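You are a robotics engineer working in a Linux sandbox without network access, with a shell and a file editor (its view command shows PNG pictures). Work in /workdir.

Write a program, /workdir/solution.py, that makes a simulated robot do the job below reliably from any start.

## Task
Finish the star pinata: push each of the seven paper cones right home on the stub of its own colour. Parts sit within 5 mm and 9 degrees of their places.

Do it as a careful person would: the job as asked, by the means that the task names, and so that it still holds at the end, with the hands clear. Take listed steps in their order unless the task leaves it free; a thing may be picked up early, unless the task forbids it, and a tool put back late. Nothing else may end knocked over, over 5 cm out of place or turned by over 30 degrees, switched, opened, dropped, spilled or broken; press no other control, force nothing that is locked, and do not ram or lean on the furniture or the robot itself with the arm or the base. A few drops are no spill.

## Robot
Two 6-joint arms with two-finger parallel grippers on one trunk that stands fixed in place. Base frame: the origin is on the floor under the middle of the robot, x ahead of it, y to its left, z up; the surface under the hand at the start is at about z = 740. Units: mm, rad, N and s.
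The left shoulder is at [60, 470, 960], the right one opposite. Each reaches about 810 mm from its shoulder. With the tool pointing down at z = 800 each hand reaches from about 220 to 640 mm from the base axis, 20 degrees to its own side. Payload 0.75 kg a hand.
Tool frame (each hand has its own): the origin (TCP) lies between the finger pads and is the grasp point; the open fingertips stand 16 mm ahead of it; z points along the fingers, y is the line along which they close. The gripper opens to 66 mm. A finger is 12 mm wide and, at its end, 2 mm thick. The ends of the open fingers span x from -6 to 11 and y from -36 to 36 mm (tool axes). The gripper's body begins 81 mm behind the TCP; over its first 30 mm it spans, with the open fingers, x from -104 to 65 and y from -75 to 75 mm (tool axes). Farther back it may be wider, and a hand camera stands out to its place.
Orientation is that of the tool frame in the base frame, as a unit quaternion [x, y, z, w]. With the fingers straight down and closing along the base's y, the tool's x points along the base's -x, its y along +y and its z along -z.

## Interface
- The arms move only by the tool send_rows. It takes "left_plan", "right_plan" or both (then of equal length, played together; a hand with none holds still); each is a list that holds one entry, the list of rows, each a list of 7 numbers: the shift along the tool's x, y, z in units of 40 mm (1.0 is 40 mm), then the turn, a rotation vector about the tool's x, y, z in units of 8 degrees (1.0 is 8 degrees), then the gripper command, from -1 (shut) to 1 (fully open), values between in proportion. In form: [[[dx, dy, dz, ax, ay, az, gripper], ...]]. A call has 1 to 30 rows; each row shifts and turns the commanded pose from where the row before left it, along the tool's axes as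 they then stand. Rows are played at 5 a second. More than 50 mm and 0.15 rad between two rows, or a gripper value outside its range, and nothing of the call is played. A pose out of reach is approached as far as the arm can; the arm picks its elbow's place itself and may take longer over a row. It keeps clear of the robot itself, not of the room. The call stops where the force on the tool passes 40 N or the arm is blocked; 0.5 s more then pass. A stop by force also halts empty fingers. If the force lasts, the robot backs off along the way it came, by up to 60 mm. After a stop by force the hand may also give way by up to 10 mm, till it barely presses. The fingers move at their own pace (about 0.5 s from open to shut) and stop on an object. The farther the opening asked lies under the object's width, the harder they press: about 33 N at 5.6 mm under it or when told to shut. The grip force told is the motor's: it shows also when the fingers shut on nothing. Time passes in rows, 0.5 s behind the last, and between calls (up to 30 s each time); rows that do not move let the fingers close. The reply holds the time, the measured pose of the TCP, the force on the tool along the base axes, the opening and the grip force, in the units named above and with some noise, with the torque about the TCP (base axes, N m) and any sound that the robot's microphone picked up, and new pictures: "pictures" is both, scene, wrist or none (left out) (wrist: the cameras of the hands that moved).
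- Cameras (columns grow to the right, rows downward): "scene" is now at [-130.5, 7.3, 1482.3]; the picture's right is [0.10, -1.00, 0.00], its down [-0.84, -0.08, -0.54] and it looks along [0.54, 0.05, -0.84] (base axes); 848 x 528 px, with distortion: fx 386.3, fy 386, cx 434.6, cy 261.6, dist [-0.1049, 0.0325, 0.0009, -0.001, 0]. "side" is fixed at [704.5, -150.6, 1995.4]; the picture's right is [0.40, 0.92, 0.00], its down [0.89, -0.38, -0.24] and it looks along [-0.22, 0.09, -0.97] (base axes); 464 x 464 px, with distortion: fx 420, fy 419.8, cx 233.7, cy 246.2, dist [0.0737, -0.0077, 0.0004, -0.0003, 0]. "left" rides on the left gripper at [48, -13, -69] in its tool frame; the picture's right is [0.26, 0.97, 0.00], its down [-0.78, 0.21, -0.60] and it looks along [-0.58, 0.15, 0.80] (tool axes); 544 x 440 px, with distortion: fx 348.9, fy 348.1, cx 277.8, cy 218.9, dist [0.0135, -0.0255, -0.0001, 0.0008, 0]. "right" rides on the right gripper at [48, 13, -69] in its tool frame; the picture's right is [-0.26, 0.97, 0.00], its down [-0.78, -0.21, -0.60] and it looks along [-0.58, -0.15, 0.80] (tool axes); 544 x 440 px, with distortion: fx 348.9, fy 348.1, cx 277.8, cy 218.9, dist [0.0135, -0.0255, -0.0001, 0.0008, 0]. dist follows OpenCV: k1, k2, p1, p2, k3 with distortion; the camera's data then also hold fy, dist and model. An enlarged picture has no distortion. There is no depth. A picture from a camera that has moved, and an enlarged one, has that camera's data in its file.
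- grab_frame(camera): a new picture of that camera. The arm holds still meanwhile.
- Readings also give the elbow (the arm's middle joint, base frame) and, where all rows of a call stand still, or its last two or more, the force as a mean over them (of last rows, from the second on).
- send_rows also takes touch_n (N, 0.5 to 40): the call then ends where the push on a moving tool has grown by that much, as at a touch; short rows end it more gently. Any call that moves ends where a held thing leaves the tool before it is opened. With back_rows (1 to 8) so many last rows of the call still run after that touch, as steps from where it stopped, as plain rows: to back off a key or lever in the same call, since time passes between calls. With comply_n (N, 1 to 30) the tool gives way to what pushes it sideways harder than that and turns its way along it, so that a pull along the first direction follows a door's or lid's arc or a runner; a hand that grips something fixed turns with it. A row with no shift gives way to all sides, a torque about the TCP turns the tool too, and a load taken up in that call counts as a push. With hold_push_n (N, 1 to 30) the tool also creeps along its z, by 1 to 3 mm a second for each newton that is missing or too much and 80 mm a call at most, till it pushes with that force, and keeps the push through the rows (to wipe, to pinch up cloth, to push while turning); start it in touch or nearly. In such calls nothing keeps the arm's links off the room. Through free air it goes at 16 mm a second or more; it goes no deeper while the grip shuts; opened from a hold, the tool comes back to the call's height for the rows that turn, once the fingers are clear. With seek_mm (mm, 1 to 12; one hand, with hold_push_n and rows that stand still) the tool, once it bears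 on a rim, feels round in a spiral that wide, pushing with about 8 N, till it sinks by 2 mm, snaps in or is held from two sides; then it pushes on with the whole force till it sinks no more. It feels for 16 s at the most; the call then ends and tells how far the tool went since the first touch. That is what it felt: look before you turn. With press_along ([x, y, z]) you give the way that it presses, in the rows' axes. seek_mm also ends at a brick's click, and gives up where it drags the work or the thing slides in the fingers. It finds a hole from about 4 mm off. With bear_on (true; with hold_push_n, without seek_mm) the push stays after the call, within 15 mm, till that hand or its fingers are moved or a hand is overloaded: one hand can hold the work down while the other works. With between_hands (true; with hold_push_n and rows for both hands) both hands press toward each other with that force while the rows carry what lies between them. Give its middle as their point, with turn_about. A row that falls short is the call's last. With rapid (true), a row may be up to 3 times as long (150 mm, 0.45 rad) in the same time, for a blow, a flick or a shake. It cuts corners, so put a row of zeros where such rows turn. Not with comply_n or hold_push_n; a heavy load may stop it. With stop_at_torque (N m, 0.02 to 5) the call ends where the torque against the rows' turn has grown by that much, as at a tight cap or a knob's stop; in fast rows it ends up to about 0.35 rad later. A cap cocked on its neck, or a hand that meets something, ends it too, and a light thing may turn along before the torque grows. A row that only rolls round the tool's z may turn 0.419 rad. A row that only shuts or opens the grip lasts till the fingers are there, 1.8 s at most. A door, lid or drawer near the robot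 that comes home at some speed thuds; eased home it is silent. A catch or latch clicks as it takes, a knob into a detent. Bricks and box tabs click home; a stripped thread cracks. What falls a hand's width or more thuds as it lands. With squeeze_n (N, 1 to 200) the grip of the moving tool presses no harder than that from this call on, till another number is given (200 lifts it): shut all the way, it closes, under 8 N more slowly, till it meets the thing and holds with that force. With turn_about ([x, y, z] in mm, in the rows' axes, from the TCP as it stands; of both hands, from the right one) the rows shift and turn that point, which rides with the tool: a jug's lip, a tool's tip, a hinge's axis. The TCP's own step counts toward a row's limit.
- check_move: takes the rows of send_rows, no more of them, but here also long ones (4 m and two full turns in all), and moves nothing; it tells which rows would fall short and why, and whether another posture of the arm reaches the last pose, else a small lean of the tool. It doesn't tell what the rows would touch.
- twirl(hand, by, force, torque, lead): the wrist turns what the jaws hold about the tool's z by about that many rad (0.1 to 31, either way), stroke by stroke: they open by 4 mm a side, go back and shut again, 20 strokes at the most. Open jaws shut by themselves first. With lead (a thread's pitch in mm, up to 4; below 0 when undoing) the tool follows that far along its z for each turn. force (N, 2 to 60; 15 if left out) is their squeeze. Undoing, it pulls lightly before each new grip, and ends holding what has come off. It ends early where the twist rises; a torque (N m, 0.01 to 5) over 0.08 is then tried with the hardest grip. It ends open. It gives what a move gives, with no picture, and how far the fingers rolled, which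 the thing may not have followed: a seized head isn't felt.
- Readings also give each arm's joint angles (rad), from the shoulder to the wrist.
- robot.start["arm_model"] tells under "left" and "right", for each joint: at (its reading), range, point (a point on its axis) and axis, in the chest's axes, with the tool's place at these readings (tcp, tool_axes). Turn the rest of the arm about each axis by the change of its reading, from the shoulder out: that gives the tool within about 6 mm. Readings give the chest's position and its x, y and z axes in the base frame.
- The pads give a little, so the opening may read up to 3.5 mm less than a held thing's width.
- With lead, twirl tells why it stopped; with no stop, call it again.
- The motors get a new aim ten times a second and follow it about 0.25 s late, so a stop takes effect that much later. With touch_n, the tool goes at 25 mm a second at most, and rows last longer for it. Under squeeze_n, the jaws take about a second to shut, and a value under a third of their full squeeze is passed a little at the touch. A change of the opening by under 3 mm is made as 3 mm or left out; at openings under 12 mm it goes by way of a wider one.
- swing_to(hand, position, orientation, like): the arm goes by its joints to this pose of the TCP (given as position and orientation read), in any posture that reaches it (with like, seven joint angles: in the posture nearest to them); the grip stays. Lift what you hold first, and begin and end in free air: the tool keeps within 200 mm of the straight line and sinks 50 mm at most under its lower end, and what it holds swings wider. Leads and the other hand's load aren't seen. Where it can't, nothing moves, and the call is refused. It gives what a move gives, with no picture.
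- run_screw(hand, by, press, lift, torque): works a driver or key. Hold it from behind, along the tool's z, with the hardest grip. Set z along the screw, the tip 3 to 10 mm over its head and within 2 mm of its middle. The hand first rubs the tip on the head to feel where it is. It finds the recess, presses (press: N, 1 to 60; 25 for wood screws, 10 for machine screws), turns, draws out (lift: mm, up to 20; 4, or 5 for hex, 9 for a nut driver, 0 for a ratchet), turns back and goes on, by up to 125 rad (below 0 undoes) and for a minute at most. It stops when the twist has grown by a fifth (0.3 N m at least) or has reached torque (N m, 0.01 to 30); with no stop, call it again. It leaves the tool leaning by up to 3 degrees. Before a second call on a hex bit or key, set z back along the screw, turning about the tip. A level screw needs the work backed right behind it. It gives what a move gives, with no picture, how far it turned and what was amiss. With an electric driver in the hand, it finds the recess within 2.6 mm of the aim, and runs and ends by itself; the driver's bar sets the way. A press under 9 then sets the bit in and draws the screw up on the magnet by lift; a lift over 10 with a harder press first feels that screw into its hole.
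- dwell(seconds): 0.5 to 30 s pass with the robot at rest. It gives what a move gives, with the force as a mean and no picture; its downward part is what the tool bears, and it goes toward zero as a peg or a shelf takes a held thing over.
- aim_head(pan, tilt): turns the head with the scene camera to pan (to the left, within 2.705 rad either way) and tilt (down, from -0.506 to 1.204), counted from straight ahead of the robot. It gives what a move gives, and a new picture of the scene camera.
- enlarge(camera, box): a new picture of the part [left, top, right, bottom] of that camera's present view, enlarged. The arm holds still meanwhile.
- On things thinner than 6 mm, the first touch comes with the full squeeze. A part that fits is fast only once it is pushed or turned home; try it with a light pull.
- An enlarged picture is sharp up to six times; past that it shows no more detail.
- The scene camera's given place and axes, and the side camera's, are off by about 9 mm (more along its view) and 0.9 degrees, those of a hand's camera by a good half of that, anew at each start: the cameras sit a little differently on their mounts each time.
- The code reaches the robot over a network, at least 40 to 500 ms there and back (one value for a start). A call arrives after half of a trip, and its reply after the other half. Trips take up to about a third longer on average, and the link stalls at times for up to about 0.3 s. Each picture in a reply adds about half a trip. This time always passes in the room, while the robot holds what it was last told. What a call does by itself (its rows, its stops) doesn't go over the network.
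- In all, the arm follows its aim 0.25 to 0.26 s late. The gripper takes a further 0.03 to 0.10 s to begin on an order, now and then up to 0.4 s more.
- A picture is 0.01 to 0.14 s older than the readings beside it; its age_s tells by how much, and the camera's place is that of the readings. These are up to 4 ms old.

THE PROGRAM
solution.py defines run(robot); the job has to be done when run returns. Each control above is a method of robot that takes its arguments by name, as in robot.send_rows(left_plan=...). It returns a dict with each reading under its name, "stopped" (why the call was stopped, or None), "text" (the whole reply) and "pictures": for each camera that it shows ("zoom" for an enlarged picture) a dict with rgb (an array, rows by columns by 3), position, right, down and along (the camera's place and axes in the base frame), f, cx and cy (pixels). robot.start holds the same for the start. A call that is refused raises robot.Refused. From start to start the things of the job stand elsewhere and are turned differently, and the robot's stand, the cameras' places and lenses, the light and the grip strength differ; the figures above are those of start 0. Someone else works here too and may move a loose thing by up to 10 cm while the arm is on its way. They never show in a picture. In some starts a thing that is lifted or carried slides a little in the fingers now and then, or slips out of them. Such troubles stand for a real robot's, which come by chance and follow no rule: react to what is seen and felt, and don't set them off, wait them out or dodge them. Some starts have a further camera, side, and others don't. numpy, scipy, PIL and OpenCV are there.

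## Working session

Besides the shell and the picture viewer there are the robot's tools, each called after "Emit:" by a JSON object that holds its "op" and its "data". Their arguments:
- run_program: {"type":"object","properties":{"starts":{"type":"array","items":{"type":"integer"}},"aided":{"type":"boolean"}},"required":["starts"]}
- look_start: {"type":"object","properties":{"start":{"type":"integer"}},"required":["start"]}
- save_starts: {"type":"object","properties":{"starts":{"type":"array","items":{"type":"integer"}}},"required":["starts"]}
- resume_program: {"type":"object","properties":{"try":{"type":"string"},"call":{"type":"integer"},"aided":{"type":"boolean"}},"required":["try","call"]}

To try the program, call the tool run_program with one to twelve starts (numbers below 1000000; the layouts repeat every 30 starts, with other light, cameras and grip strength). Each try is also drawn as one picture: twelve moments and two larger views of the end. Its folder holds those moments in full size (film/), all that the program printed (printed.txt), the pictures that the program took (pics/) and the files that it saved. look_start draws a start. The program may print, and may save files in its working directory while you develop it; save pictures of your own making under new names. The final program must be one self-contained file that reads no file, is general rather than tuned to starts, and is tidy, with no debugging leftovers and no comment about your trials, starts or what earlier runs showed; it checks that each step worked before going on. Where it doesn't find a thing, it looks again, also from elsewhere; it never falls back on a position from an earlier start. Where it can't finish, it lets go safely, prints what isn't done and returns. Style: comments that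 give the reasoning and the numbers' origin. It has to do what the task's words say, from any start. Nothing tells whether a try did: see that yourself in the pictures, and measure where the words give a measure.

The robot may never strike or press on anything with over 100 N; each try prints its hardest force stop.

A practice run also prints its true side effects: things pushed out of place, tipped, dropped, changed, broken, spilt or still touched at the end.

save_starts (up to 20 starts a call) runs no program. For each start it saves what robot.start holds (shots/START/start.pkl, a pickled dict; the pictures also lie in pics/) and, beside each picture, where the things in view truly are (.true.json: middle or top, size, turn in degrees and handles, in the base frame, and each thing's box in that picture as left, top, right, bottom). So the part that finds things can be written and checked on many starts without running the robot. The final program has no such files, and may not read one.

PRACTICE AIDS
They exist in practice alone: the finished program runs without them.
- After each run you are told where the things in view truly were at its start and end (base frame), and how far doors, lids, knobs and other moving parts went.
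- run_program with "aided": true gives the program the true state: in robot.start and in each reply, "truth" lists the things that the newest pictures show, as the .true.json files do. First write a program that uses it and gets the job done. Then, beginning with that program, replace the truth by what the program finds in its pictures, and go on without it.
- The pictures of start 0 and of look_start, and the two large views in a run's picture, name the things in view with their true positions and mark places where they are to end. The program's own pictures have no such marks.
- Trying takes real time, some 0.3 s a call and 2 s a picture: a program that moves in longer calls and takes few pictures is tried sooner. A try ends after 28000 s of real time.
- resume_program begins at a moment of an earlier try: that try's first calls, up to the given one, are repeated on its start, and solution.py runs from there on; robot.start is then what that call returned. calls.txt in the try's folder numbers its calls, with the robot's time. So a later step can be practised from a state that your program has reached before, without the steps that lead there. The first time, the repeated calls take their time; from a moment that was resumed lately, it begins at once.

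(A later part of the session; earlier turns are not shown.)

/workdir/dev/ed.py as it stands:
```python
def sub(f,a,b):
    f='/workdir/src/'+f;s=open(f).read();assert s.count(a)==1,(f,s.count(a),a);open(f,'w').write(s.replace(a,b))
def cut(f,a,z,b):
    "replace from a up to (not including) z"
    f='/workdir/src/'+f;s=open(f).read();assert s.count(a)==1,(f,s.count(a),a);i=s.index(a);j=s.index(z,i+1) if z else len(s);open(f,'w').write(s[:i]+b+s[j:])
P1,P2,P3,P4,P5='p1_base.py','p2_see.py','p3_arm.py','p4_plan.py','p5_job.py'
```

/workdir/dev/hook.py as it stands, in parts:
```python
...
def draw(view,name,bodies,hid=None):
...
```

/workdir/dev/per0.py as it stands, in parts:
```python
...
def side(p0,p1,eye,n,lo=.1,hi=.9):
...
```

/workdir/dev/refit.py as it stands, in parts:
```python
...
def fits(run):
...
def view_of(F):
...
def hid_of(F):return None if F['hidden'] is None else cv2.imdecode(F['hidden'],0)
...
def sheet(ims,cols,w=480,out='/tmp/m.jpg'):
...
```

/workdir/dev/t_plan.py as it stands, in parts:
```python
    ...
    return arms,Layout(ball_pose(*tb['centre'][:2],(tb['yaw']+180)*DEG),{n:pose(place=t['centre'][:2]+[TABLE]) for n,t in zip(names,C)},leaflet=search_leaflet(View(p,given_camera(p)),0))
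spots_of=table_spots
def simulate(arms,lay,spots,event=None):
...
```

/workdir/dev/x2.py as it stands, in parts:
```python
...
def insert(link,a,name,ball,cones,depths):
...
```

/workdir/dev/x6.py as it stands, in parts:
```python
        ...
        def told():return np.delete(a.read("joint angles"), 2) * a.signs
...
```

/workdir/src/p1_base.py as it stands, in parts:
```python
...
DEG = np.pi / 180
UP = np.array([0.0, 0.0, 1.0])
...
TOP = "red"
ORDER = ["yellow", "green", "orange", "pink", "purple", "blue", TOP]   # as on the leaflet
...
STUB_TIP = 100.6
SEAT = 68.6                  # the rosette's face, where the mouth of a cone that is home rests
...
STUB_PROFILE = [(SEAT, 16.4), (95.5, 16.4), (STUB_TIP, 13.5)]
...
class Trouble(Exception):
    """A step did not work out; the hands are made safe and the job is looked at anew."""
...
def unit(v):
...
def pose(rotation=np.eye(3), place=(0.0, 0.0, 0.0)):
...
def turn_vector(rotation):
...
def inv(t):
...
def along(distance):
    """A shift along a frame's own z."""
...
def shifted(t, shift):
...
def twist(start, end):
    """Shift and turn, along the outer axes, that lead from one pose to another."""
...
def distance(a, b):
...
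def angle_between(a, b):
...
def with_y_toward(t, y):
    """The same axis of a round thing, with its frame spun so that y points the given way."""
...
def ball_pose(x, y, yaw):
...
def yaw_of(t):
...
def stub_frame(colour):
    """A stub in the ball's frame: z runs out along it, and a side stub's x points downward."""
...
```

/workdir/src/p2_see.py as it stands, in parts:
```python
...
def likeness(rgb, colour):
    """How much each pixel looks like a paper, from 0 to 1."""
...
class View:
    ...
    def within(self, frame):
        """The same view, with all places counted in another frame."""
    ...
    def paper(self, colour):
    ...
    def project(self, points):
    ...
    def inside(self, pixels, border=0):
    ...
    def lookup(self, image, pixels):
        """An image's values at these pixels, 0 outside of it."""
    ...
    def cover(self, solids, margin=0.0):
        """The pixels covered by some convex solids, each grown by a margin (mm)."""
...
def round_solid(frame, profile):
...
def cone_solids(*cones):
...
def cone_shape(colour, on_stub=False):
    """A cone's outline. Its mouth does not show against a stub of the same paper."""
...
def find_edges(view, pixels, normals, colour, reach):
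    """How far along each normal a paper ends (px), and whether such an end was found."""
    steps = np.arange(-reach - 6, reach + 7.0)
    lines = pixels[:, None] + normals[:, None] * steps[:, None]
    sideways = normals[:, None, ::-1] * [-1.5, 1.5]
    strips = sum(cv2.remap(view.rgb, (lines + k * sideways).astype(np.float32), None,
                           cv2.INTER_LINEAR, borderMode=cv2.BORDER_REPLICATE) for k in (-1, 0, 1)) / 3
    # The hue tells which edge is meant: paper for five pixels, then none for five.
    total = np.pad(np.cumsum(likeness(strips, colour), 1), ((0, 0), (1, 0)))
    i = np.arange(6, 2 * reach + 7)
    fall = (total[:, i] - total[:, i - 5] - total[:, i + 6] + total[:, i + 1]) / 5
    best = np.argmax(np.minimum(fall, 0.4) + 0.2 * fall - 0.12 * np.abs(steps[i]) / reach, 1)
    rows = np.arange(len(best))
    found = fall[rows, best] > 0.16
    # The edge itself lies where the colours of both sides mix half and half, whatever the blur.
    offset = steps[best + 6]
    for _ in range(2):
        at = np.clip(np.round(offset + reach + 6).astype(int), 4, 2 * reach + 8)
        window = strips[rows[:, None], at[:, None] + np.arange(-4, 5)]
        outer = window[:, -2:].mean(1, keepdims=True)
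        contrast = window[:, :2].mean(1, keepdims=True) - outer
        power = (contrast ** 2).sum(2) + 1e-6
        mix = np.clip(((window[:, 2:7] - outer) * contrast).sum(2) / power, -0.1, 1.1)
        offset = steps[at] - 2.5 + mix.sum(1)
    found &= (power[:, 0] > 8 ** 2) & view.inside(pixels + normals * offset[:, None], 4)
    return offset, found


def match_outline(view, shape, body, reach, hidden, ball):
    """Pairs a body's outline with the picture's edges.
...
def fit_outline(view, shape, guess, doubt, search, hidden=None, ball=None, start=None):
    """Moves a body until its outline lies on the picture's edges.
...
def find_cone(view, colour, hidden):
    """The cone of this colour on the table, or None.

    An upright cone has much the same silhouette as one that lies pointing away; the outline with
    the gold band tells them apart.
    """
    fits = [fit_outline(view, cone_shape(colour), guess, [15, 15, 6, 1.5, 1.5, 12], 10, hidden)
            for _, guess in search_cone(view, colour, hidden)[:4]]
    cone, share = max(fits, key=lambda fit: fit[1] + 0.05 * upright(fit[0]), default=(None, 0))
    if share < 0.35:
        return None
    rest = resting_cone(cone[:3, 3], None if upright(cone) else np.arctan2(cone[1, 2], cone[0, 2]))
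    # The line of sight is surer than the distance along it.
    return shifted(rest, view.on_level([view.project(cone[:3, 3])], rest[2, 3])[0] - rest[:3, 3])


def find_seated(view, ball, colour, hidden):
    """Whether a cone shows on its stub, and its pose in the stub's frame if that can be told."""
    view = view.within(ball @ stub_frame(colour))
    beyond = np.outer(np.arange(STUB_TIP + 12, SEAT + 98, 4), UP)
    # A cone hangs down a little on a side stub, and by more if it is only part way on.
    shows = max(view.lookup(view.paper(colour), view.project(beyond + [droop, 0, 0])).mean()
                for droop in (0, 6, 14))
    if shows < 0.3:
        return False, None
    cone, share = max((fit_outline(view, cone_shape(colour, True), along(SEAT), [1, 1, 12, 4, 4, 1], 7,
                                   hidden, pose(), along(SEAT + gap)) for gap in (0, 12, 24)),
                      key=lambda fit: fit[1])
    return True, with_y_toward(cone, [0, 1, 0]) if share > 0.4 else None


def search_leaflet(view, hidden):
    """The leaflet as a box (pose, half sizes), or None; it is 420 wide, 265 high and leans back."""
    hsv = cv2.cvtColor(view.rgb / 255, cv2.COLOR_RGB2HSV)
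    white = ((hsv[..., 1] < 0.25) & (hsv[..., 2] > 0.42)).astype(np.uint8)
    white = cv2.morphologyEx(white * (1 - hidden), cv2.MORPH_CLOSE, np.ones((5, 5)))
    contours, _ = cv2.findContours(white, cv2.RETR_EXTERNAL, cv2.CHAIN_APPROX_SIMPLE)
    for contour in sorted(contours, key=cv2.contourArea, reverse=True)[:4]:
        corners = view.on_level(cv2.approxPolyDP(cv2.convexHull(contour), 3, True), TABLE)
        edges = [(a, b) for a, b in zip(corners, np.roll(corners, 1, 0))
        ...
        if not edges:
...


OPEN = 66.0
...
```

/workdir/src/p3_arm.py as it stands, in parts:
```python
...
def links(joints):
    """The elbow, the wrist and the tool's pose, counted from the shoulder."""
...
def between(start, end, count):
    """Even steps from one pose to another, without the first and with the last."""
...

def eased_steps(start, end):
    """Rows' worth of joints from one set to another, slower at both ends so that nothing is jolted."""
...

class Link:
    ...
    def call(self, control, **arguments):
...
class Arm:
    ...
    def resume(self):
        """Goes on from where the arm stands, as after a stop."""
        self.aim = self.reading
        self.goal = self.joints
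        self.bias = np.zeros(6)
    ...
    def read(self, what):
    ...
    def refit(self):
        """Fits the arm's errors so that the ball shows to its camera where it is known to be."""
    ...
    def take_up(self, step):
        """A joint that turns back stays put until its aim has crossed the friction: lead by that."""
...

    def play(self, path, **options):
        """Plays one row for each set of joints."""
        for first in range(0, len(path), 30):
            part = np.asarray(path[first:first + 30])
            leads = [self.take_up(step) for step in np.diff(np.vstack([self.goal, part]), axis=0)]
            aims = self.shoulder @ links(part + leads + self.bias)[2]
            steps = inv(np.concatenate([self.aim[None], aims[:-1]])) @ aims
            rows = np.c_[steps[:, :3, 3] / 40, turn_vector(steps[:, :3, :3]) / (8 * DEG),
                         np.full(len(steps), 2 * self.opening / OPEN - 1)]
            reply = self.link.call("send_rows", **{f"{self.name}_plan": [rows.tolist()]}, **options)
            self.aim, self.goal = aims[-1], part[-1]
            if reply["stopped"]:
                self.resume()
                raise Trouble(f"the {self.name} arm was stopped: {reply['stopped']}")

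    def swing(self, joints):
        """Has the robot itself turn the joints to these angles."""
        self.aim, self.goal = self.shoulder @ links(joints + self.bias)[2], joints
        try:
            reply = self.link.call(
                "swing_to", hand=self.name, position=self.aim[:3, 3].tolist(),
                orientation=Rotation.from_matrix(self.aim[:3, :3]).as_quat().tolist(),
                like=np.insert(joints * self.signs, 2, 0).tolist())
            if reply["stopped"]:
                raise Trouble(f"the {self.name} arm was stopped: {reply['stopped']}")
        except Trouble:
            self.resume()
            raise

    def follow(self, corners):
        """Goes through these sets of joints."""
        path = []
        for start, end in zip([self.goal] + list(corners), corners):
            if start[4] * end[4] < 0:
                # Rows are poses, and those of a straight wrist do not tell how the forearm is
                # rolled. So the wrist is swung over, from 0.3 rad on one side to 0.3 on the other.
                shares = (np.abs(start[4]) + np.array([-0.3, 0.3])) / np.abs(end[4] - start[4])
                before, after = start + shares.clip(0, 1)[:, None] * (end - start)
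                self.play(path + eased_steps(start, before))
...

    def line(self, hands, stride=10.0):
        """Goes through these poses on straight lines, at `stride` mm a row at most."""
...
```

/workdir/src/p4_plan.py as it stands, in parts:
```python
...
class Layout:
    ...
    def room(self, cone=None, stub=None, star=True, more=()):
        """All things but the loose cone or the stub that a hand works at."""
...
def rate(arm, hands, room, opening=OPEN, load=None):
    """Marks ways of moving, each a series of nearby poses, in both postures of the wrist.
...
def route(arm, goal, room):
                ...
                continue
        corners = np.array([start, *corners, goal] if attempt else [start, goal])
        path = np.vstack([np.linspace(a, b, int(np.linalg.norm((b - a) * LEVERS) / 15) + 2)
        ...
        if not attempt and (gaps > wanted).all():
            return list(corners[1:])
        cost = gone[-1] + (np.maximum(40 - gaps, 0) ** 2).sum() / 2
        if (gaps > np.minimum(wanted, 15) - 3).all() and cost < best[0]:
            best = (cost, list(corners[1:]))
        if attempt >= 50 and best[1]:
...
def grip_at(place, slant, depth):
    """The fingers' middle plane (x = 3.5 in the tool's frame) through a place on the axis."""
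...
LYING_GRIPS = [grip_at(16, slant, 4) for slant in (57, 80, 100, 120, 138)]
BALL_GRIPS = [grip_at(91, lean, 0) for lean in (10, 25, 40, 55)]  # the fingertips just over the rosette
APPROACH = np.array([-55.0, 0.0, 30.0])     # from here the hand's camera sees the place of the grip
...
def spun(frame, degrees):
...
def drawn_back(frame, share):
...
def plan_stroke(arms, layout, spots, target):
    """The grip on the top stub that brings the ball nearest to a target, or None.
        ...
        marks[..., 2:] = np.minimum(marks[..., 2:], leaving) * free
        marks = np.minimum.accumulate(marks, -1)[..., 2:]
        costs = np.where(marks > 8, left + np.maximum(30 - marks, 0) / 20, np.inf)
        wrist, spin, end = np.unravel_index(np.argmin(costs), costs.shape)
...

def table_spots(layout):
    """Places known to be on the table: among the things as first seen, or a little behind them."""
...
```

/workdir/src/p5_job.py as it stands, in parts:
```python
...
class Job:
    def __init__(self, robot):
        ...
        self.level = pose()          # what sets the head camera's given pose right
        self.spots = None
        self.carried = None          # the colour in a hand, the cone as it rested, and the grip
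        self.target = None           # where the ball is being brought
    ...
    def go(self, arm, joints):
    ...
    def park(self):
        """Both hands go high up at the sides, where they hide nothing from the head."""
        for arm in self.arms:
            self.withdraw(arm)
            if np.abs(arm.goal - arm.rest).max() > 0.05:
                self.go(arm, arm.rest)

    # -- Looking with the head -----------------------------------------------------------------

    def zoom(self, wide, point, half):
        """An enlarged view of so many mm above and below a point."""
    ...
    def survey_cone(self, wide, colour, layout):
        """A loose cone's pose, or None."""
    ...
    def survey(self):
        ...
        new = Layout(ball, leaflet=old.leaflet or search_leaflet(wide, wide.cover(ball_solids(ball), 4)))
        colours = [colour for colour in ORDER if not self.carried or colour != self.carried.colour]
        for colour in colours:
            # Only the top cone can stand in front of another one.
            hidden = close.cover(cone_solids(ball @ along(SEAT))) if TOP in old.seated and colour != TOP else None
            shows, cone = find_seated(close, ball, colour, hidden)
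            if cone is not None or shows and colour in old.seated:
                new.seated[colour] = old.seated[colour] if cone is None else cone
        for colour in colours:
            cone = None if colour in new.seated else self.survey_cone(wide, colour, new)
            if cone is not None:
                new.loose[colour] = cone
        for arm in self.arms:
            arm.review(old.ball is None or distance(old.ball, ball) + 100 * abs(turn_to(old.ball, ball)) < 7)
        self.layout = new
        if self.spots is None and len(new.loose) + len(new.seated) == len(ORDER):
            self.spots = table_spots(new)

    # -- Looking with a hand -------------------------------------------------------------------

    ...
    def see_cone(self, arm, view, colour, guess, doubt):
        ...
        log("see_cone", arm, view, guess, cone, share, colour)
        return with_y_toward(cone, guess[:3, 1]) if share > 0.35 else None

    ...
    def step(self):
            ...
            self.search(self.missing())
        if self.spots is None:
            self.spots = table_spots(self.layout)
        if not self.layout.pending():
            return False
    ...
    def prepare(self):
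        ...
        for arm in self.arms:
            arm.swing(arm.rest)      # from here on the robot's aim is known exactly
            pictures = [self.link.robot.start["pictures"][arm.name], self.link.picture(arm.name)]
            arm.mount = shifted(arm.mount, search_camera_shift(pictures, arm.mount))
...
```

```bash
cd /workdir; nproc; cat > dev/ev.py <<'E'
# evaluate find_edges variants on stored fits
import os;os.environ['OMP_NUM_THREADS']='1'
exec(open('/workdir/dev/refit.py').read())
cv2.setNumThreads(1)
from multiprocessing import Pool
def kind(F):
    if len(F['shape'])>3:return 'ball'+('S' if F['who']=='survey_ball' else 'H')
    if F['who']=='see_cone':return 'cone'
    if F['doubt'][1]==1.5:return 'held'
    if F['doubt'][2]==12 and F['doubt'][0]==1:return 'seat'
    return 'find'
def load(runs):
    A=[]
    for r in runs:
        seen={}
        for F in fits(r):
            F['run']=r;F['kind']=k=kind(F);key=(F['call'],k,F['shape'][0][1])
            if k in('cone','held') and len(F['shape'])==1 and k=='cone':F['shape']=cone_shape(F['shape'][0][1])
            if key not in seen or F['out'][1]>seen[key]['out'][1] or k.startswith('ball'):seen[key]=F
        A+=[F for F in seen.values() if F['out'][1]>.3]
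    return A
def one(n):
    F=A[n];rng=np.random.default_rng(n);v=view_of(F);hid=hid_of(F)
    fit=lambda g,s,st=None:fit_outline(v,F['shape'],g,F['doubt'],s,hid,F['ball'],st)
    body,share=fit(F['guess'],F['search'],F['start'])
    search=max(F['search'],6);ball=F['ball']
    P,N,o,f,nz=match_outline(v,F['shape'],body,3,hid,body if isinstance(ball,str) else ball)
    rms=np.median(np.abs(o[f])/nz[f]) if f.any() else 9
    # convergence from a start that is off
    d=unit(np.cross(body[:3,3]-v.eye,rng.normal(size=3)))
    b2,s2=fit(F['guess'],search,shifted(body,.6*search*d))
    # false: the thing is not there
    g=shifted(body,rng.uniform(50,90)*d);b3,s3=fit(g,search)
    if distance(b3,body)<20:s3=0
    return share,rms,distance(b2,body),s3,distance(body,F['out'][0]),body
def ev(name):
    with Pool(6) as p:R=p.map(one,range(len(A)),chunksize=4)
    M=np.array([r[:5] for r in R]);print(name)
    for k in ('cone','held','seat','find','ballH','ballS'):
        m=M[[F['kind']==k for F in A]]
        if len(m):print(f"  {k:5s} n{len(m):3d} share min {m[:,0].min():.2f} p10 {np.percentile(m[:,0],10):.2f} med {np.median(m[:,0]):.2f} | res {m[:,1].mean():.2f} | conv>1mm {(m[:,2]>1).sum()} >3mm {(m[:,2]>3).sum()} | false max {np.sort(m[:,3])[-3:].round(2).tolist()} | moved p50 {np.median(m[:,4]):.1f} max {m[:,4].max():.1f}")
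    return R
E
cat > /tmp/a.py <<'E'
exec(open('/workdir/dev/ev.py').read())
import time;t=time.time()
A=load(['017_start2','017_start7']+[f'019_start{k}' for k in (0,5,14,17,21,26)])
pickle.dump(A,open('/tmp/A.pkl','wb'));print(len(A),time.time()-t)
ev('base');print(time.time()-t)
E
python3 /tmp/a.py
```

```text
2
846 8.072518587112427
base
  cone  n 66 share min 0.44 p10 0.68 med 0.95 | res 0.33 | conv>1mm 0 >3mm 0 | false max [0.17, 0.18, 0.2] | moved p50 0.0 max 0.0
  held  n103 share min 0.36 p10 0.71 med 0.91 | res 0.39 | conv>1mm 1 >3mm 1 | false max [0.27, 0.33, 0.34] | moved p50 0.0 max 0.0
  seat  n103 share min 0.40 p10 0.84 med 0.94 | res 0.81 | conv>1mm 9 >3mm 4 | false max [0.17, 0.18, 0.19] | moved p50 0.0 max 0.0
  find  n344 share min 0.77 p10 0.91 med 0.97 | res 0.18 | conv>1mm 0 >3mm 0 | false max [0.26, 0.29, 0.3] | moved p50 0.0 max 0.0
  ballH n165 share min 0.52 p10 0.67 med 0.73 | res 0.26 | conv>1mm 0 >3mm 0 | false max [0.06, 0.07, 0.07] | moved p50 0.0 max 0.0
  ballS n 65 share min 0.73 p10 0.76 med 0.79 | res 0.27 | conv>1mm 0 >3mm 0 | false max [0.04, 0.04, 0.04] | moved p50 0.0 max 0.0
42.69576096534729
```

```bash
cd /workdir; sed -i 's/Pool(6)/Pool(2)/' dev/ev.py; cat > /tmp/fe.py <<'E'
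PAR=dict(w=.4,s=1.2,a=.3,o=.7,thr=.16)
def find_edges(view, pixels, normals, colour, reach):
    steps = np.arange(-reach - 12, reach + 7.0)
    lines = pixels[:, None] + normals[:, None] * steps[:, None]
    sideways = normals[:, None, ::-1] * [-1.5, 1.5]
    strips = sum(cv2.remap(view.rgb, (lines + k * sideways).astype(np.float32), None,
                           cv2.INTER_LINEAR, borderMode=cv2.BORDER_REPLICATE) for k in (-1, 0, 1)) / 3
    total = np.pad(np.cumsum(likeness(strips, colour), 1), ((0, 0), (1, 0)))
    i = np.arange(12, 2 * reach + 13)
    deep, inner, outer = ((total[:, i + k + 5] - total[:, i + k]) / 5 for k in (-11, -5, 1))
    tone = np.sqrt(strips)
    sharp = np.tanh(np.linalg.norm(tone[:, i + 1] + tone[:, i + 2] - tone[:, i - 1] - tone[:, i - 2], axis=2) / 2 / PAR['s'])
    fall = inner - outer
    score = np.clip(fall,PAR.get('lo',-1), 0.4) + 0.2 * fall + PAR['w'] * sharp * (PAR['a'] + (1-PAR['a']) * np.minimum(2*np.maximum(deep, inner),1)) * (1 - PAR['o'] * outer)
    best = np.argmax(score - 0.12 * np.abs(steps[i]) / reach, 1)
    rows = np.arange(len(best))
    found = score[rows, best] > PAR['thr']
    offset = steps[best + 12]
    for _ in range(2):
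        at = np.clip(np.round(offset + reach + 12).astype(int), 10, 2 * reach + 14)
        window = strips[rows[:, None], at[:, None] + np.arange(-4, 5)]
        outer = window[:, -2:].mean(1, keepdims=True)
        contrast = window[:, :2].mean(1, keepdims=True) - outer
        power = (contrast ** 2).sum(2) + 1e-6
        mix = np.clip(((window[:, 2:7] - outer) * contrast).sum(2) / power, -0.1, 1.1)
        offset = steps[at] - 2.5 + mix.sum(1)
    found &= (power[:, 0] > 8 ** 2) & view.inside(pixels + normals * offset[:, None], 4)
    return offset, found
E
cat > /tmp/a.py <<'E'
exec(open('/workdir/dev/ev.py').read())
A=pickle.load(open('/tmp/A.pkl','rb'));A=[F for n,F in enumerate(A) if F['kind'] in('cone','held','seat') or n%3==0]
exec(open('/tmp/fe.py').read())
for p in (dict(),dict(a=.15),dict(a=0),dict(a=.4,w=.5),dict(w=.7,a=.15,s=2)):
    PAR=dict(w=.4,s=1.2,a=.3,o=.7,thr=.16);PAR.update(p);ev(str(p))
E
python3 /tmp/a.py
```

```text
{}
  cone  n 66 share min 0.67 p10 0.80 med 0.97 | res 0.33 | conv>1mm 0 >3mm 0 | false max [0.21, 0.27, 0.6] | moved p50 0.1 max 2.0
  held  n103 share min 0.43 p10 0.80 med 0.94 | res 0.42 | conv>1mm 1 >3mm 1 | false max [0.24, 0.25, 0.28] | moved p50 0.0 max 0.9
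  seat  n103 share min 0.13 p10 0.85 med 0.96 | res 0.87 | conv>1mm 9 >3mm 5 | false max [0.3, 0.42, 0.66] | moved p50 0.0 max 8.5
  find  n114 share min 0.78 p10 0.94 med 0.99 | res 0.18 | conv>1mm 0 >3mm 0 | false max [0.12, 0.13, 0.14] | moved p50 0.2 max 0.8
  ballH n 54 share min 0.55 p10 0.68 med 0.75 | res 0.27 | conv>1mm 1 >3mm 1 | false max [0.06, 0.09, 0.13] | moved p50 0.0 max 0.4
  ballS n 23 share min 0.76 p10 0.77 med 0.79 | res 0.27 | conv>1mm 0 >3mm 0 | false max [0.03, 0.05, 0.06] | moved p50 0.0 max 0.1
{'a': 0.15}
  cone  n 66 share min 0.65 p10 0.78 med 0.97 | res 0.33 | conv>1mm 0 >3mm 0 | false max [0.58, 0.59, 0.61] | moved p50 0.1 max 2.1
  held  n103 share min 0.42 p10 0.77 med 0.93 | res 0.42 | conv>1mm 1 >3mm 1 | false max [0.23, 0.24, 0.32] | moved p50 0.0 max 0.9
  seat  n103 share min 0.10 p10 0.85 med 0.96 | res 0.89 | conv>1mm 10 >3mm 4 | false max [0.34, 0.77, 0.77] | moved p50 0.0 max 6.4
  find  n114 share min 0.79 p10 0.93 med 0.99 | res 0.18 | conv>1mm 0 >3mm 0 | false max [0.12, 0.12, 0.13] | moved p50 0.2 max 0.8
  ballH n 54 share min 0.55 p10 0.68 med 0.75 | res 0.27 | conv>1mm 1 >3mm 1 | false max [0.05, 0.08, 0.14] | moved p50 0.0 max 0.4
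  ballS n 23 share min 0.76 p10 0.77 med 0.79 | res 0.27 | conv>1mm 0 >3mm 0 | false max [0.03, 0.03, 0.03] | moved p50 0.0 max 0.1
{'a': 0}
  cone  n 66 share min 0.54 p10 0.79 med 0.97 | res 0.33 | conv>1mm 0 >3mm 0 | false max [0.58, 0.6, 0.61] | moved p50 0.1 max 2.1
  held  n103 share min 0.41 p10 0.79 med 0.94 | res 0.41 | conv>1mm 0 >3mm 0 | false max [0.23, 0.24, 0.32] | moved p50 0.0 max 3.6
  seat  n103 share min 0.10 p10 0.85 med 0.96 | res 0.87 | conv>1mm 9 >3mm 4 | false max [0.34, 0.77, 0.77] | moved p50 0.0 max 5.7
  find  n114 share min 0.78 p10 0.92 med 0.99 | res 0.18 | conv>1mm 0 >3mm 0 | false max [0.11, 0.11, 0.12] | moved p50 0.2 max 0.8
  ballH n 54 share min 0.55 p10 0.68 med 0.74 | res 0.27 | conv>1mm 1 >3mm 1 | false max [0.05, 0.07, 0.1] | moved p50 0.0 max 0.4
  ballS n 23 share min 0.76 p10 0.76 med 0.79 | res 0.27 | conv>1mm 0 >3mm 0 | false max [0.02, 0.03, 0.03] | moved p50 0.0 max 0.1
{'a': 0.4, 'w': 0.5}
  cone  n 66 share min 0.75 p10 0.84 med 0.97 | res 0.33 | conv>1mm 0 >3mm 0 | false max [0.28, 0.44, 0.49] | moved p50 0.1 max 2.6
  held  n103 share min 0.46 p10 0.88 med 0.96 | res 0.43 | conv>1mm 1 >3mm 1 | false max [0.33, 0.34, 0.35] | moved p50 0.1 max 0.9
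  seat  n103 share min 0.00 p10 0.85 med 0.96 | res 0.63 | conv>1mm 9 >3mm 8 | false max [0.44, 0.46, 0.77] | moved p50 0.0 max 28.7
  find  n114 share min 0.81 p10 0.96 med 0.99 | res 0.18 | conv>1mm 0 >3mm 0 | false max [0.22, 0.27, 0.4] | moved p50 0.2 max 0.8
  ballH n 54 share min 0.57 p10 0.71 med 0.77 | res 0.27 | conv>1mm 1 >3mm 1 | false max [0.4, 0.4, 0.44] | moved p50 0.0 max 1.4
  ballS n 23 share min 0.77 p10 0.78 med 0.80 | res 0.28 | conv>1mm 0 >3mm 0 | false max [0.25, 0.27, 0.27] | moved p50 0.0 max 0.1
{'w': 0.7, 'a': 0.15, 's': 2}
  cone  n 66 share min 0.67 p10 0.83 med 0.97 | res 0.34 | conv>1mm 0 >3mm 0 | false max [0.43, 0.6, 0.61] | moved p50 0.1 max 2.6
  held  n103 share min 0.51 p10 0.84 med 0.96 | res 0.42 | conv>1mm 0 >3mm 0 | false max [0.27, 0.3, 0.33] | moved p50 0.1 max 3.6
  seat  n103 share min 0.26 p10 0.86 med 0.96 | res 0.85 | conv>1mm 5 >3mm 4 | false max [0.33, 0.42, 0.77] | moved p50 0.0 max 11.0
  find  n114 share min 0.79 p10 0.93 med 0.99 | res 0.18 | conv>1mm 0 >3mm 0 | false max [0.13, 0.13, 0.14] | moved p50 0.2 max 1.0
  ballH n 54 share min 0.55 p10 0.70 med 0.77 | res 0.27 | conv>1mm 1 >3mm 0 | false max [0.07, 0.09, 0.11] | moved p50 0.0 max 0.7
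  ballS n 23 share min 0.78 p10 0.78 med 0.81 | res 0.28 | conv>1mm 0 >3mm 0 | false max [0.04, 0.04, 0.05] | moved p50 0.0 max 0.1
```

```bash
cd /workdir; sed -i 's/distance(body,F\[.out.\]\[0\]),body/distance(body,F["out"][0]),body,b3/' dev/ev.py; cat > /tmp/a.py <<'E'
exec(open('/workdir/dev/ev.py').read())
A=pickle.load(open('/tmp/A.pkl','rb'));A=[F for n,F in enumerate(A) if F['kind'] in('cone','held','seat')]
exec(open('/tmp/fe.py').read())
PAR.update(w=.7,a=.15,s=2);R=ev('x');ims=[]
for F,r in zip(A,R):
    v=view_of(F);t=f"{F['run'][9:]} c{F['call']} {F['kind']} {F['shape'][0][1]}"
    if r[3]>.42:ims.append(draw(v,F['shape'],r[6],hid_of(F),F['ball'],'FALSE %.2f '%r[3]+t))
    if r[4]>1.3 and F['kind']!='seat' or r[4]>3:
        ims.append(draw(v,F['shape'],r[5],hid_of(F),F['ball'],'new %.2f %.1f '%(r[0],r[4])+t));ims.append(draw(v,F['shape'],F['out'][0],hid_of(F),F['ball'],'old %.2f'%F['out'][1]))
print(len(ims));sheet(ims[:16],4,480)
E
python3 /tmp/a.py
```

```text
x
  cone  n 66 share min 0.67 p10 0.83 med 0.97 | res 0.34 | conv>1mm 0 >3mm 0 | false max [0.24, 0.3, 0.35] | moved p50 0.1 max 2.6
  held  n103 share min 0.51 p10 0.84 med 0.96 | res 0.42 | conv>1mm 0 >3mm 0 | false max [0.22, 0.29, 0.43] | moved p50 0.1 max 3.6
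  seat  n103 share min 0.26 p10 0.86 med 0.96 | res 0.85 | conv>1mm 8 >3mm 6 | false max [0.2, 0.37, 0.46] | moved p50 0.0 max 11.0
22
```

View /tmp/m.jpg

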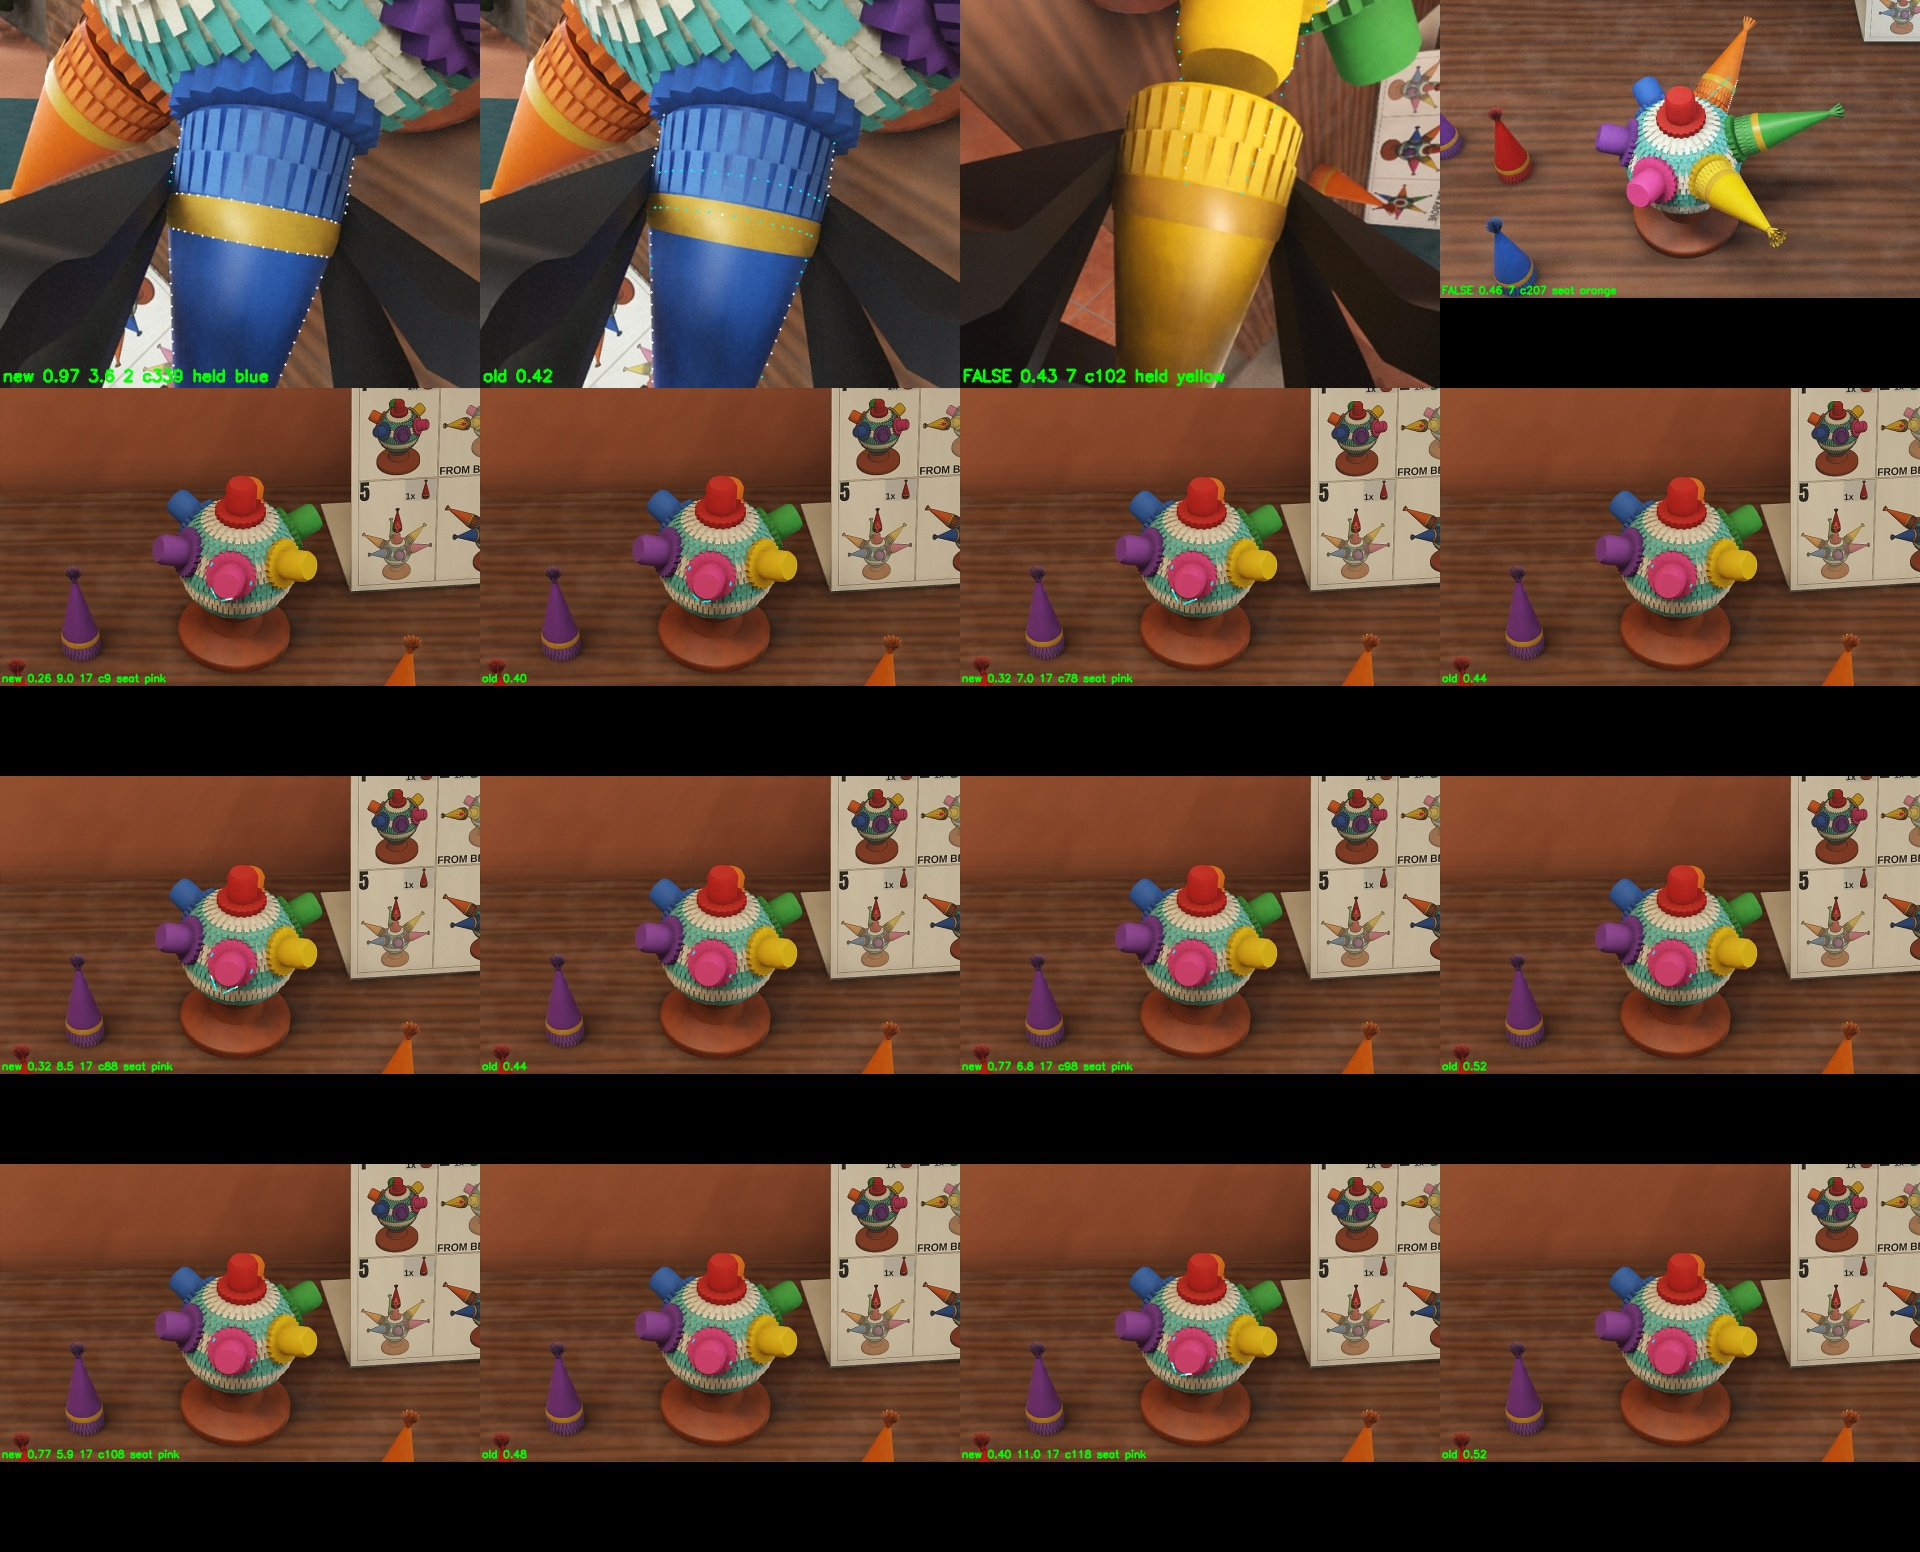

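```bash
cd /workdir; cat > /tmp/e.py <<'E'
exec(open('/workdir/dev/ed.py').read())
cut(P2,'def find_edges(','    # The edge itself lies','''def find_edges(view, pixels, normals, colour, reach):
    """How far along each normal a paper ends (px), and whether such an end was found."""
    steps = np.arange(-reach - 12, reach + 7.0)
    lines = pixels[:, None] + normals[:, None] * steps[:, None]
    sideways = normals[:, None, ::-1] * [-1.5, 1.5]
    strips = sum(cv2.remap(view.rgb, (lines + k * sideways).astype(np.float32), None,
                           cv2.INTER_LINEAR, borderMode=cv2.BORDER_REPLICATE) for k in (-1, 0, 1)) / 3
    # The hue tells which edge is meant: paper for five pixels, then none for five.
    total = np.pad(np.cumsum(likeness(strips, colour), 1), ((0, 0), (1, 0)))
    i = np.arange(12, 2 * reach + 13)
    deep, inner, outer = ((total[:, i + k + 5] - total[:, i + k]) / 5 for k in (-11, -5, 1))
    score = np.minimum(inner - outer, 0.4) + 0.2 * (inner - outer)
    # Shade and sheen wash out the hue near an edge, so a sharp step not far from paper counts too.
    tone = np.sqrt(strips)
    step = np.linalg.norm(tone[:, i + 1] + tone[:, i + 2] - tone[:, i - 1] - tone[:, i - 2], axis=2)
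    score += np.tanh(step / 4) * np.interp(np.maximum(deep, inner), [0, 0.5], [0.1, 0.7]) * (1 - 0.7 * outer)
    best = np.argmax(score - 0.12 * np.abs(steps[i]) / reach, 1)
    rows = np.arange(len(best))
    found = score[rows, best] > 0.16
''')
sub(P2,'offset = steps[best + 6]','offset = steps[i[best]]')
sub(P2,'np.clip(np.round(offset + reach + 6).astype(int), 4, 2 * reach + 8)','np.clip(np.round(offset - steps[0]).astype(int), 10, len(steps) - 5)')
sub(P2,'    if share < 0.35:\n        return None','    if share < 0.45:\n        return None')
cut(P2,'def find_seated(','def search_leaflet','''def find_seated(view, ball, colour, hidden):
    """Whether a cone may be on its stub, and its pose in the stub's frame if that can be told."""
    view = view.within(ball @ stub_frame(colour))
    beyond = np.outer(np.arange(STUB_TIP + 12, SEAT + 98, 4), UP)
    # A cone hangs down a little on a side stub, and by more if it is only part way on.
    pixels = view.project(beyond + np.outer([0, 6, 14], [1, 0, 0])[:, None])
    if view.lookup(np.maximum(view.paper(colour), hidden), pixels).mean(1).max() < 0.3:
        return False, None
    if angle_between(unit(view.eye - SEAT * UP), UP) < 22 * DEG:
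        return True, None           # seen end on, a bare stub looks much like a cone
    cone, share = max((fit_outline(view, cone_shape(colour, True), along(SEAT), [1, 1, 12, 4, 4, 1], 7,
                                   hidden, pose(), along(SEAT + gap)) for gap in (0, 12, 24)),
                      key=lambda fit: fit[1])
    return True, with_y_toward(cone, [0, 1, 0]) if share > 0.55 else None


''')
cut(P5,'        colours = [colour for colour in ORDER if not self.carried','        for arm in self.arms:\n            arm.review','''        colours = [colour for colour in ORDER if not self.carried or colour != self.carried.colour]
        # Only what is on top can stand in front of a cone on the ball.
        top = cone_solids(ball @ along(SEAT)) if TOP in old.seated else [round_solid(ball, STUB_PROFILE)]
        measured = []
        for colour in colours:
            if old.ball is not None and colour not in old.loose:
                may_be, cone = find_seated(close, ball, colour, close.cover([] if colour == TOP else top))
                if cone is not None:
                    new.seated[colour] = cone
                    measured.append(colour)
                elif may_be and colour in old.seated:
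                    new.seated[colour] = old.seated[colour]
        for colour in colours:
            cone = None if colour in measured else self.survey_cone(wide, colour, new)
            if cone is not None:
                new.loose[colour] = cone
                new.seated.pop(colour, None)
''')
sub(P5,'''        if self.spots is None and len(new.loose) + len(new.seated) == len(ORDER):
            self.spots = table_spots(new)
''','''        self.feet += [cone[:2, 3] for cone in new.loose.values()] + [ball[:2, 3] + [-40, y] for y in (-40, 40)]
        self.spots = table_spots(np.array(self.feet))
''')
sub(P5,'''        self.spots = None
''','''        self.feet = []               # places where things have been seen to stand
        self.spots = None            # places known to be on the table
''')
sub(P5,'''        if self.spots is None:
            self.spots = table_spots(self.layout)
''','')
sub(P5,'if share > 0.35 else None','if share > 0.4 else None')
cut(P4,'def table_spots(',None,'''def table_spots(feet):
    """A grid of places that are surely on the table: among these feet, or a little behind them."""
    borders = ConvexHull(np.vstack([feet, feet + [120, 0]])).equations
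    grid = np.mgrid[290:800:20.0, -560:561:20.0].reshape(2, -1).T
    # The ball's foot is 30 mm wider all round than a cone.
    return grid[((grid - [30, 0]) @ borders[:, :2].T + borders[:, 2]).max(1) < 0]


''')
# far ball
sub(P4,'(10, 25, 40, 55)]','(10, 25, 40, 55, 70)]')
sub(P4,'''        marks = np.minimum.accumulate(marks, -1)[..., 2:]
''','''        # The hand turns with the star, so it has to be clear of it only until it holds it.
        marks[..., :3] = np.minimum(marks[..., :3], rate(arm, ways[:, :3] @ grip, layout.room(stub=TOP))[1] + 5)
        marks = np.minimum.accumulate(marks, -1)[..., 2:]
''')
# wrist crossing
cut(P3,'    def play(self','    def line(self','''    def play(self, path, **options):
        """Plays a row for each set of joints."""
        aims = [self.aim]
        for joints, step in zip(path, np.diff([self.goal, *path], axis=0)):
            aim = self.shoulder @ links(joints + self.take_up(step) + self.bias)[2]
            # A new bias can make a step longer than a row may be.
            size = np.linalg.norm(twist(aims[-1], aim).reshape(2, 3), axis=1) / [48, 0.145]
            aims += list(between(aims[-1], aim, int(size.max()) + 1))
        steps = inv(aims[:-1]) @ aims[1:]
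        rows = np.c_[steps[:, :3, 3] / 40, turn_vector(steps[:, :3, :3]) / (8 * DEG),
                     np.full(len(steps), 2 * self.opening / OPEN - 1)]
        for first in range(0, len(rows), 30):
            self.move("send_rows", **{f"{self.name}_plan": [rows[first:first + 30].tolist()]}, **options)
        self.aim, self.goal = aims[-1], path[-1]

    def move(self, control, **arguments):
        stopped = self.link.call(control, **arguments)["stopped"]
        if stopped:
            self.resume()
            raise Trouble(f"the {self.name} arm was stopped: {stopped}")

    def align(self):
        """Rows are steps from the robot's aim, which it does not tell; naming a pose sets that aim."""
        aim = self.shoulder @ links(self.goal + self.bias)[2]
        self.move("swing_to", hand=self.name, position=aim[:3, 3].tolist(),
                  orientation=Rotation.from_matrix(aim[:3, :3]).as_quat().tolist(),
                  like=np.insert(self.goal * self.signs, 2, 0).tolist())
        self.aim, self.aligned = aim, True

    def follow(self, corners):
        """Goes through these sets of joints."""
        path = [step for start, end in zip([self.goal, *corners], corners) for step in eased_steps(start, end)]
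        self.play(path or [self.goal])
        if np.abs(self.joints - self.goal).max() > 0.3:
            self.resume()
            raise Trouble(f"the {self.name} arm has not come to the posture that was planned")

''')
sub(P3,'''        self.aim = self.reading
''','''        self.aim, self.aligned = self.reading, False
''')
sub(P3,'''def eased_steps(''','''def past_straight_wrist(corners):
    """The same way, with corners added where the wrist bends over to its other side.

    Rows are poses, and those of a straight wrist do not tell how the forearm is rolled. So the two
    rolling joints keep still while the wrist is within 0.3 rad of straight.
    """
    way = [corners[0]]
    for start, end in zip(corners, corners[1:]):
        if start[4] * end[4] < 0:
            shares = np.clip((abs(start[4]) + np.array([-0.3, 0, 0.3])) / abs(end[4] - start[4]), 0, 1)
            before, middle, after = start + shares[:, None] * (end - start)
            before[3::2] = after[3::2] = middle[3::2]
            way += [before, after]
        way.append(end)
    return way


def eased_steps(''')
sub(P4,'corners = np.array([start, *corners, goal] if attempt else [start, goal])','corners = past_straight_wrist([start, *corners, goal] if attempt else [start, goal])')
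sub(P4,"return list(corners[1:])","return corners[1:]")
sub(P4,"best = (cost, list(corners[1:]))","best = (cost, corners[1:])")
sub(P5,'''                self.go(arm, arm.rest)

''','''                self.go(arm, arm.rest)
            if not arm.aligned and arm.held is None:
                arm.align()

''')
sub(P5,'''            arm.swing(arm.rest)      # from here on the robot's aim is known exactly
''','')
E
python3 /tmp/e.py; sed -i 's/^spots_of=table_spots/spots_of=lambda lay:table_spots(np.array([c[:2,3] for c in lay.loose.values()]+[lay.ball[:2,3]+[-40,y] for y in (-40,40)]))/' dev/t_plan.py
cat > dev/t_plan3.py <<'E'
# ball moved by the other person
import sys
sys.argv,args=sys.argv[:1],sys.argv[1:]
__name__='x'
exec(open('/workdir/dev/t_plan.py').read())
for a in args:
    s,dx,dy,when=map(int,a.split(','));arms,lay=load(s);t0=time.time()
    feet=[c[:2,3] for c in lay.loose.values()]+[lay.ball[:2,3]+d+[-40,y] for y in (-40,40) for d in ([0,0],[dx,dy])]
    spots=table_spots(np.array(feet))
    def event(it,lay):
        if it!=when:return ''
        lay.ball=shifted(lay.ball,[dx,dy,0]);return f' [ball {lay.ball[:2,3]}]'
    print(s,simulate(arms,lay,spots,event),f'{time.time()-t0:.0f}s',flush=True)
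E
export OMP_NUM_THREADS=1; python3 dev/t_plan3.py 0,92,-26,0 0,100,0,0 26,100,0,0 & python3 dev/t_plan3.py 17,70,0,0 17,70,70,0 17,100,0,0; wait
```

```text
0 ball [594.  38.] [ball [686.  12.]] blL22* STUCK {'yellow': 35, 'green': 41, 'orange': 27, 'pink': 51, 'purple': 26, 'red': 29} 9s
0 ball [594.  38.] [ball [694.  38.]] | [410. -60.] -30 (lrlr) yeL22 grR23 orR25 piR25 puL24 | [410. -60.] 15 (l) blL19 reL28 10s
17 ball [ 661. -105.] [ball [ 731. -105.]] | [590. -40.] -135 (rrrr) yeL25 grR22 orR25 blR25 | [591. -31.] 120 (rr) piR25* | [ 450. -120.] 120 (l) <purple 6 15 [650. 120.]> | [450. -40.] 45 (rl) puL15 reL29 21s
17 ball [ 661. -105.] [ball [731. -35.]] piR15 <purple 6 24 [450.   0.]>* STUCK {'yellow': 31, 'green': 31, 'orange': 17, 'purple': 24, 'blue': 22, 'red': 29} 9s
26 ball [548. -43.] [ball [648. -43.]] | [370. -80.] -60 (rr) yeL25 grR25 orR20 piR25 puL25 | [490. -60.] 105 (lr) blR19 reL28 11s
17 ball [ 661. -105.] [ball [ 761. -105.]] yeR23 piR12 <purple 6 30 [450.  40.]>* STUCK {'green': 31, 'orange': 17, 'purple': 35, 'blue': 24, 'red': 28} 10s
```

```bash
cd /workdir; cat > /tmp/a.py <<'E'
__name__='x'
exec(open('/workdir/dev/t_plan.py').read())
for s,dx,dy in ((0,92,-26),(17,70,70),(17,100,0)):
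    arms,lay=load(s)
    feet=[c[:2,3] for c in lay.loose.values()]+[lay.ball[:2,3]+d+[-40,y] for y in (-40,40) for d in ([0,0],[dx,dy])]
    spots=table_spots(np.array(feet));lay.ball=shifted(lay.ball,[dx,dy,0])
    frames=spun(lay.ball,np.arange(0,360,10))
    ways=np.stack([drawn_back(frames,1),drawn_back(frames,.5),frames],1)
    for arm in arms:
        for lean in (55,70,80,90):
            g=grip_at(91,lean,0)
            j,m=rate(arm,ways@g,lay.room(star=False));m2=rate(arm,ways@g,lay.room(stub=TOP))[1]
            k=np.unravel_index(m.min(-1).argmax(),(2,36));print(s,arm.name,lean,m.min(-1).max().round(),m2.min(-1).max().round(),j[k][2]/DEG)
    for tg in ([410,-60],[450,0],[500,-50]):
        st=plan_stroke(arms,lay,spots,ball_pose(*tg,yaw_of(lay.ball)));print(tg,st and (st[0].arm.name,st[1][-1][:2,3]))
E
OMP_NUM_THREADS=1 python3 /tmp/a.py
```

```text
0 left 55 -15.0 -15.0 [-26.  72.  11. -54. 118. 101.]
0 left 70 8.0 4.0 [-33.  62.  33. -36.  19.  39.]
0 left 80 16.0 -2.0 [ -40.   61.   41.   98.   15. -101.]
0 left 90 23.0 -8.0 [-37.  62.  47.  -5. -19.   5.]
0 right 55 -15.0 -15.0 [  27.   72.   11.   54.  117. -101.]
0 right 70 -15.0 -15.0 [ 26.  75.  11.  69. 119. -97.]
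0 right 80 0.0 -10.0 [ 42.  69.  26. -72.  17.  74.]
0 right 90 9.0 -10.0 [ 38.  67.  37.  14. -14. -14.]
[410, -60] None
[450, 0] None
[500, -50] None
17 left 55 -15.0 -15.0 [-42.  70.  11.  30.  51. -37.]
17 left 70 -15.0 -15.0 [-43.  74.  11.  48.  38. -52.]
17 left 80 -18.0 -18.0 [-38.  76.  11.  17.  13. -17.]
17 left 90 -26.0 -26.0 [-26.  79.  11. -90. 128.  91.]
17 right 55 -15.0 -15.0 [ 43.  70.  11. -47.  69.  62.]
17 right 70 -15.0 -15.0 [ 44.  74.  11. -64.  63.  73.]
17 right 80 -17.0 -17.0 [ 29.  76.  11.  53.  21. -55.]
17 right 90 -5.0 -5.0 [  32.   72.   27.  154.    9. -155.]
[410, -60] None
[450, 0] None
[500, -50] None
17 left 55 -15.0 -15.0 [-45.  71.  11.  32.  52. -40.]
17 left 70 -15.0 -15.0 [-46.  74.  11.  50.  40. -55.]
17 left 80 -18.0 -18.0 [-38.  77.  11. -26.  14.  26.]
17 left 90 -26.0 -26.0 [-50.  79.  11.  90. 126. -90.]
17 right 55 -15.0 -15.0 [ 37.  70.  11. -44.  65.  57.]
17 right 70 -15.0 -15.0 [ 38.  73.  11. -62.  57.  69.]
17 right 80 2.0 2.0 [ 31.  68.  27. -72.  16.  74.]
17 right 90 9.0 -4.0 [ 28.  67.  37.   8. -14.  -8.]
[410, -60] None
[450, 0] None
[500, -50] None
```

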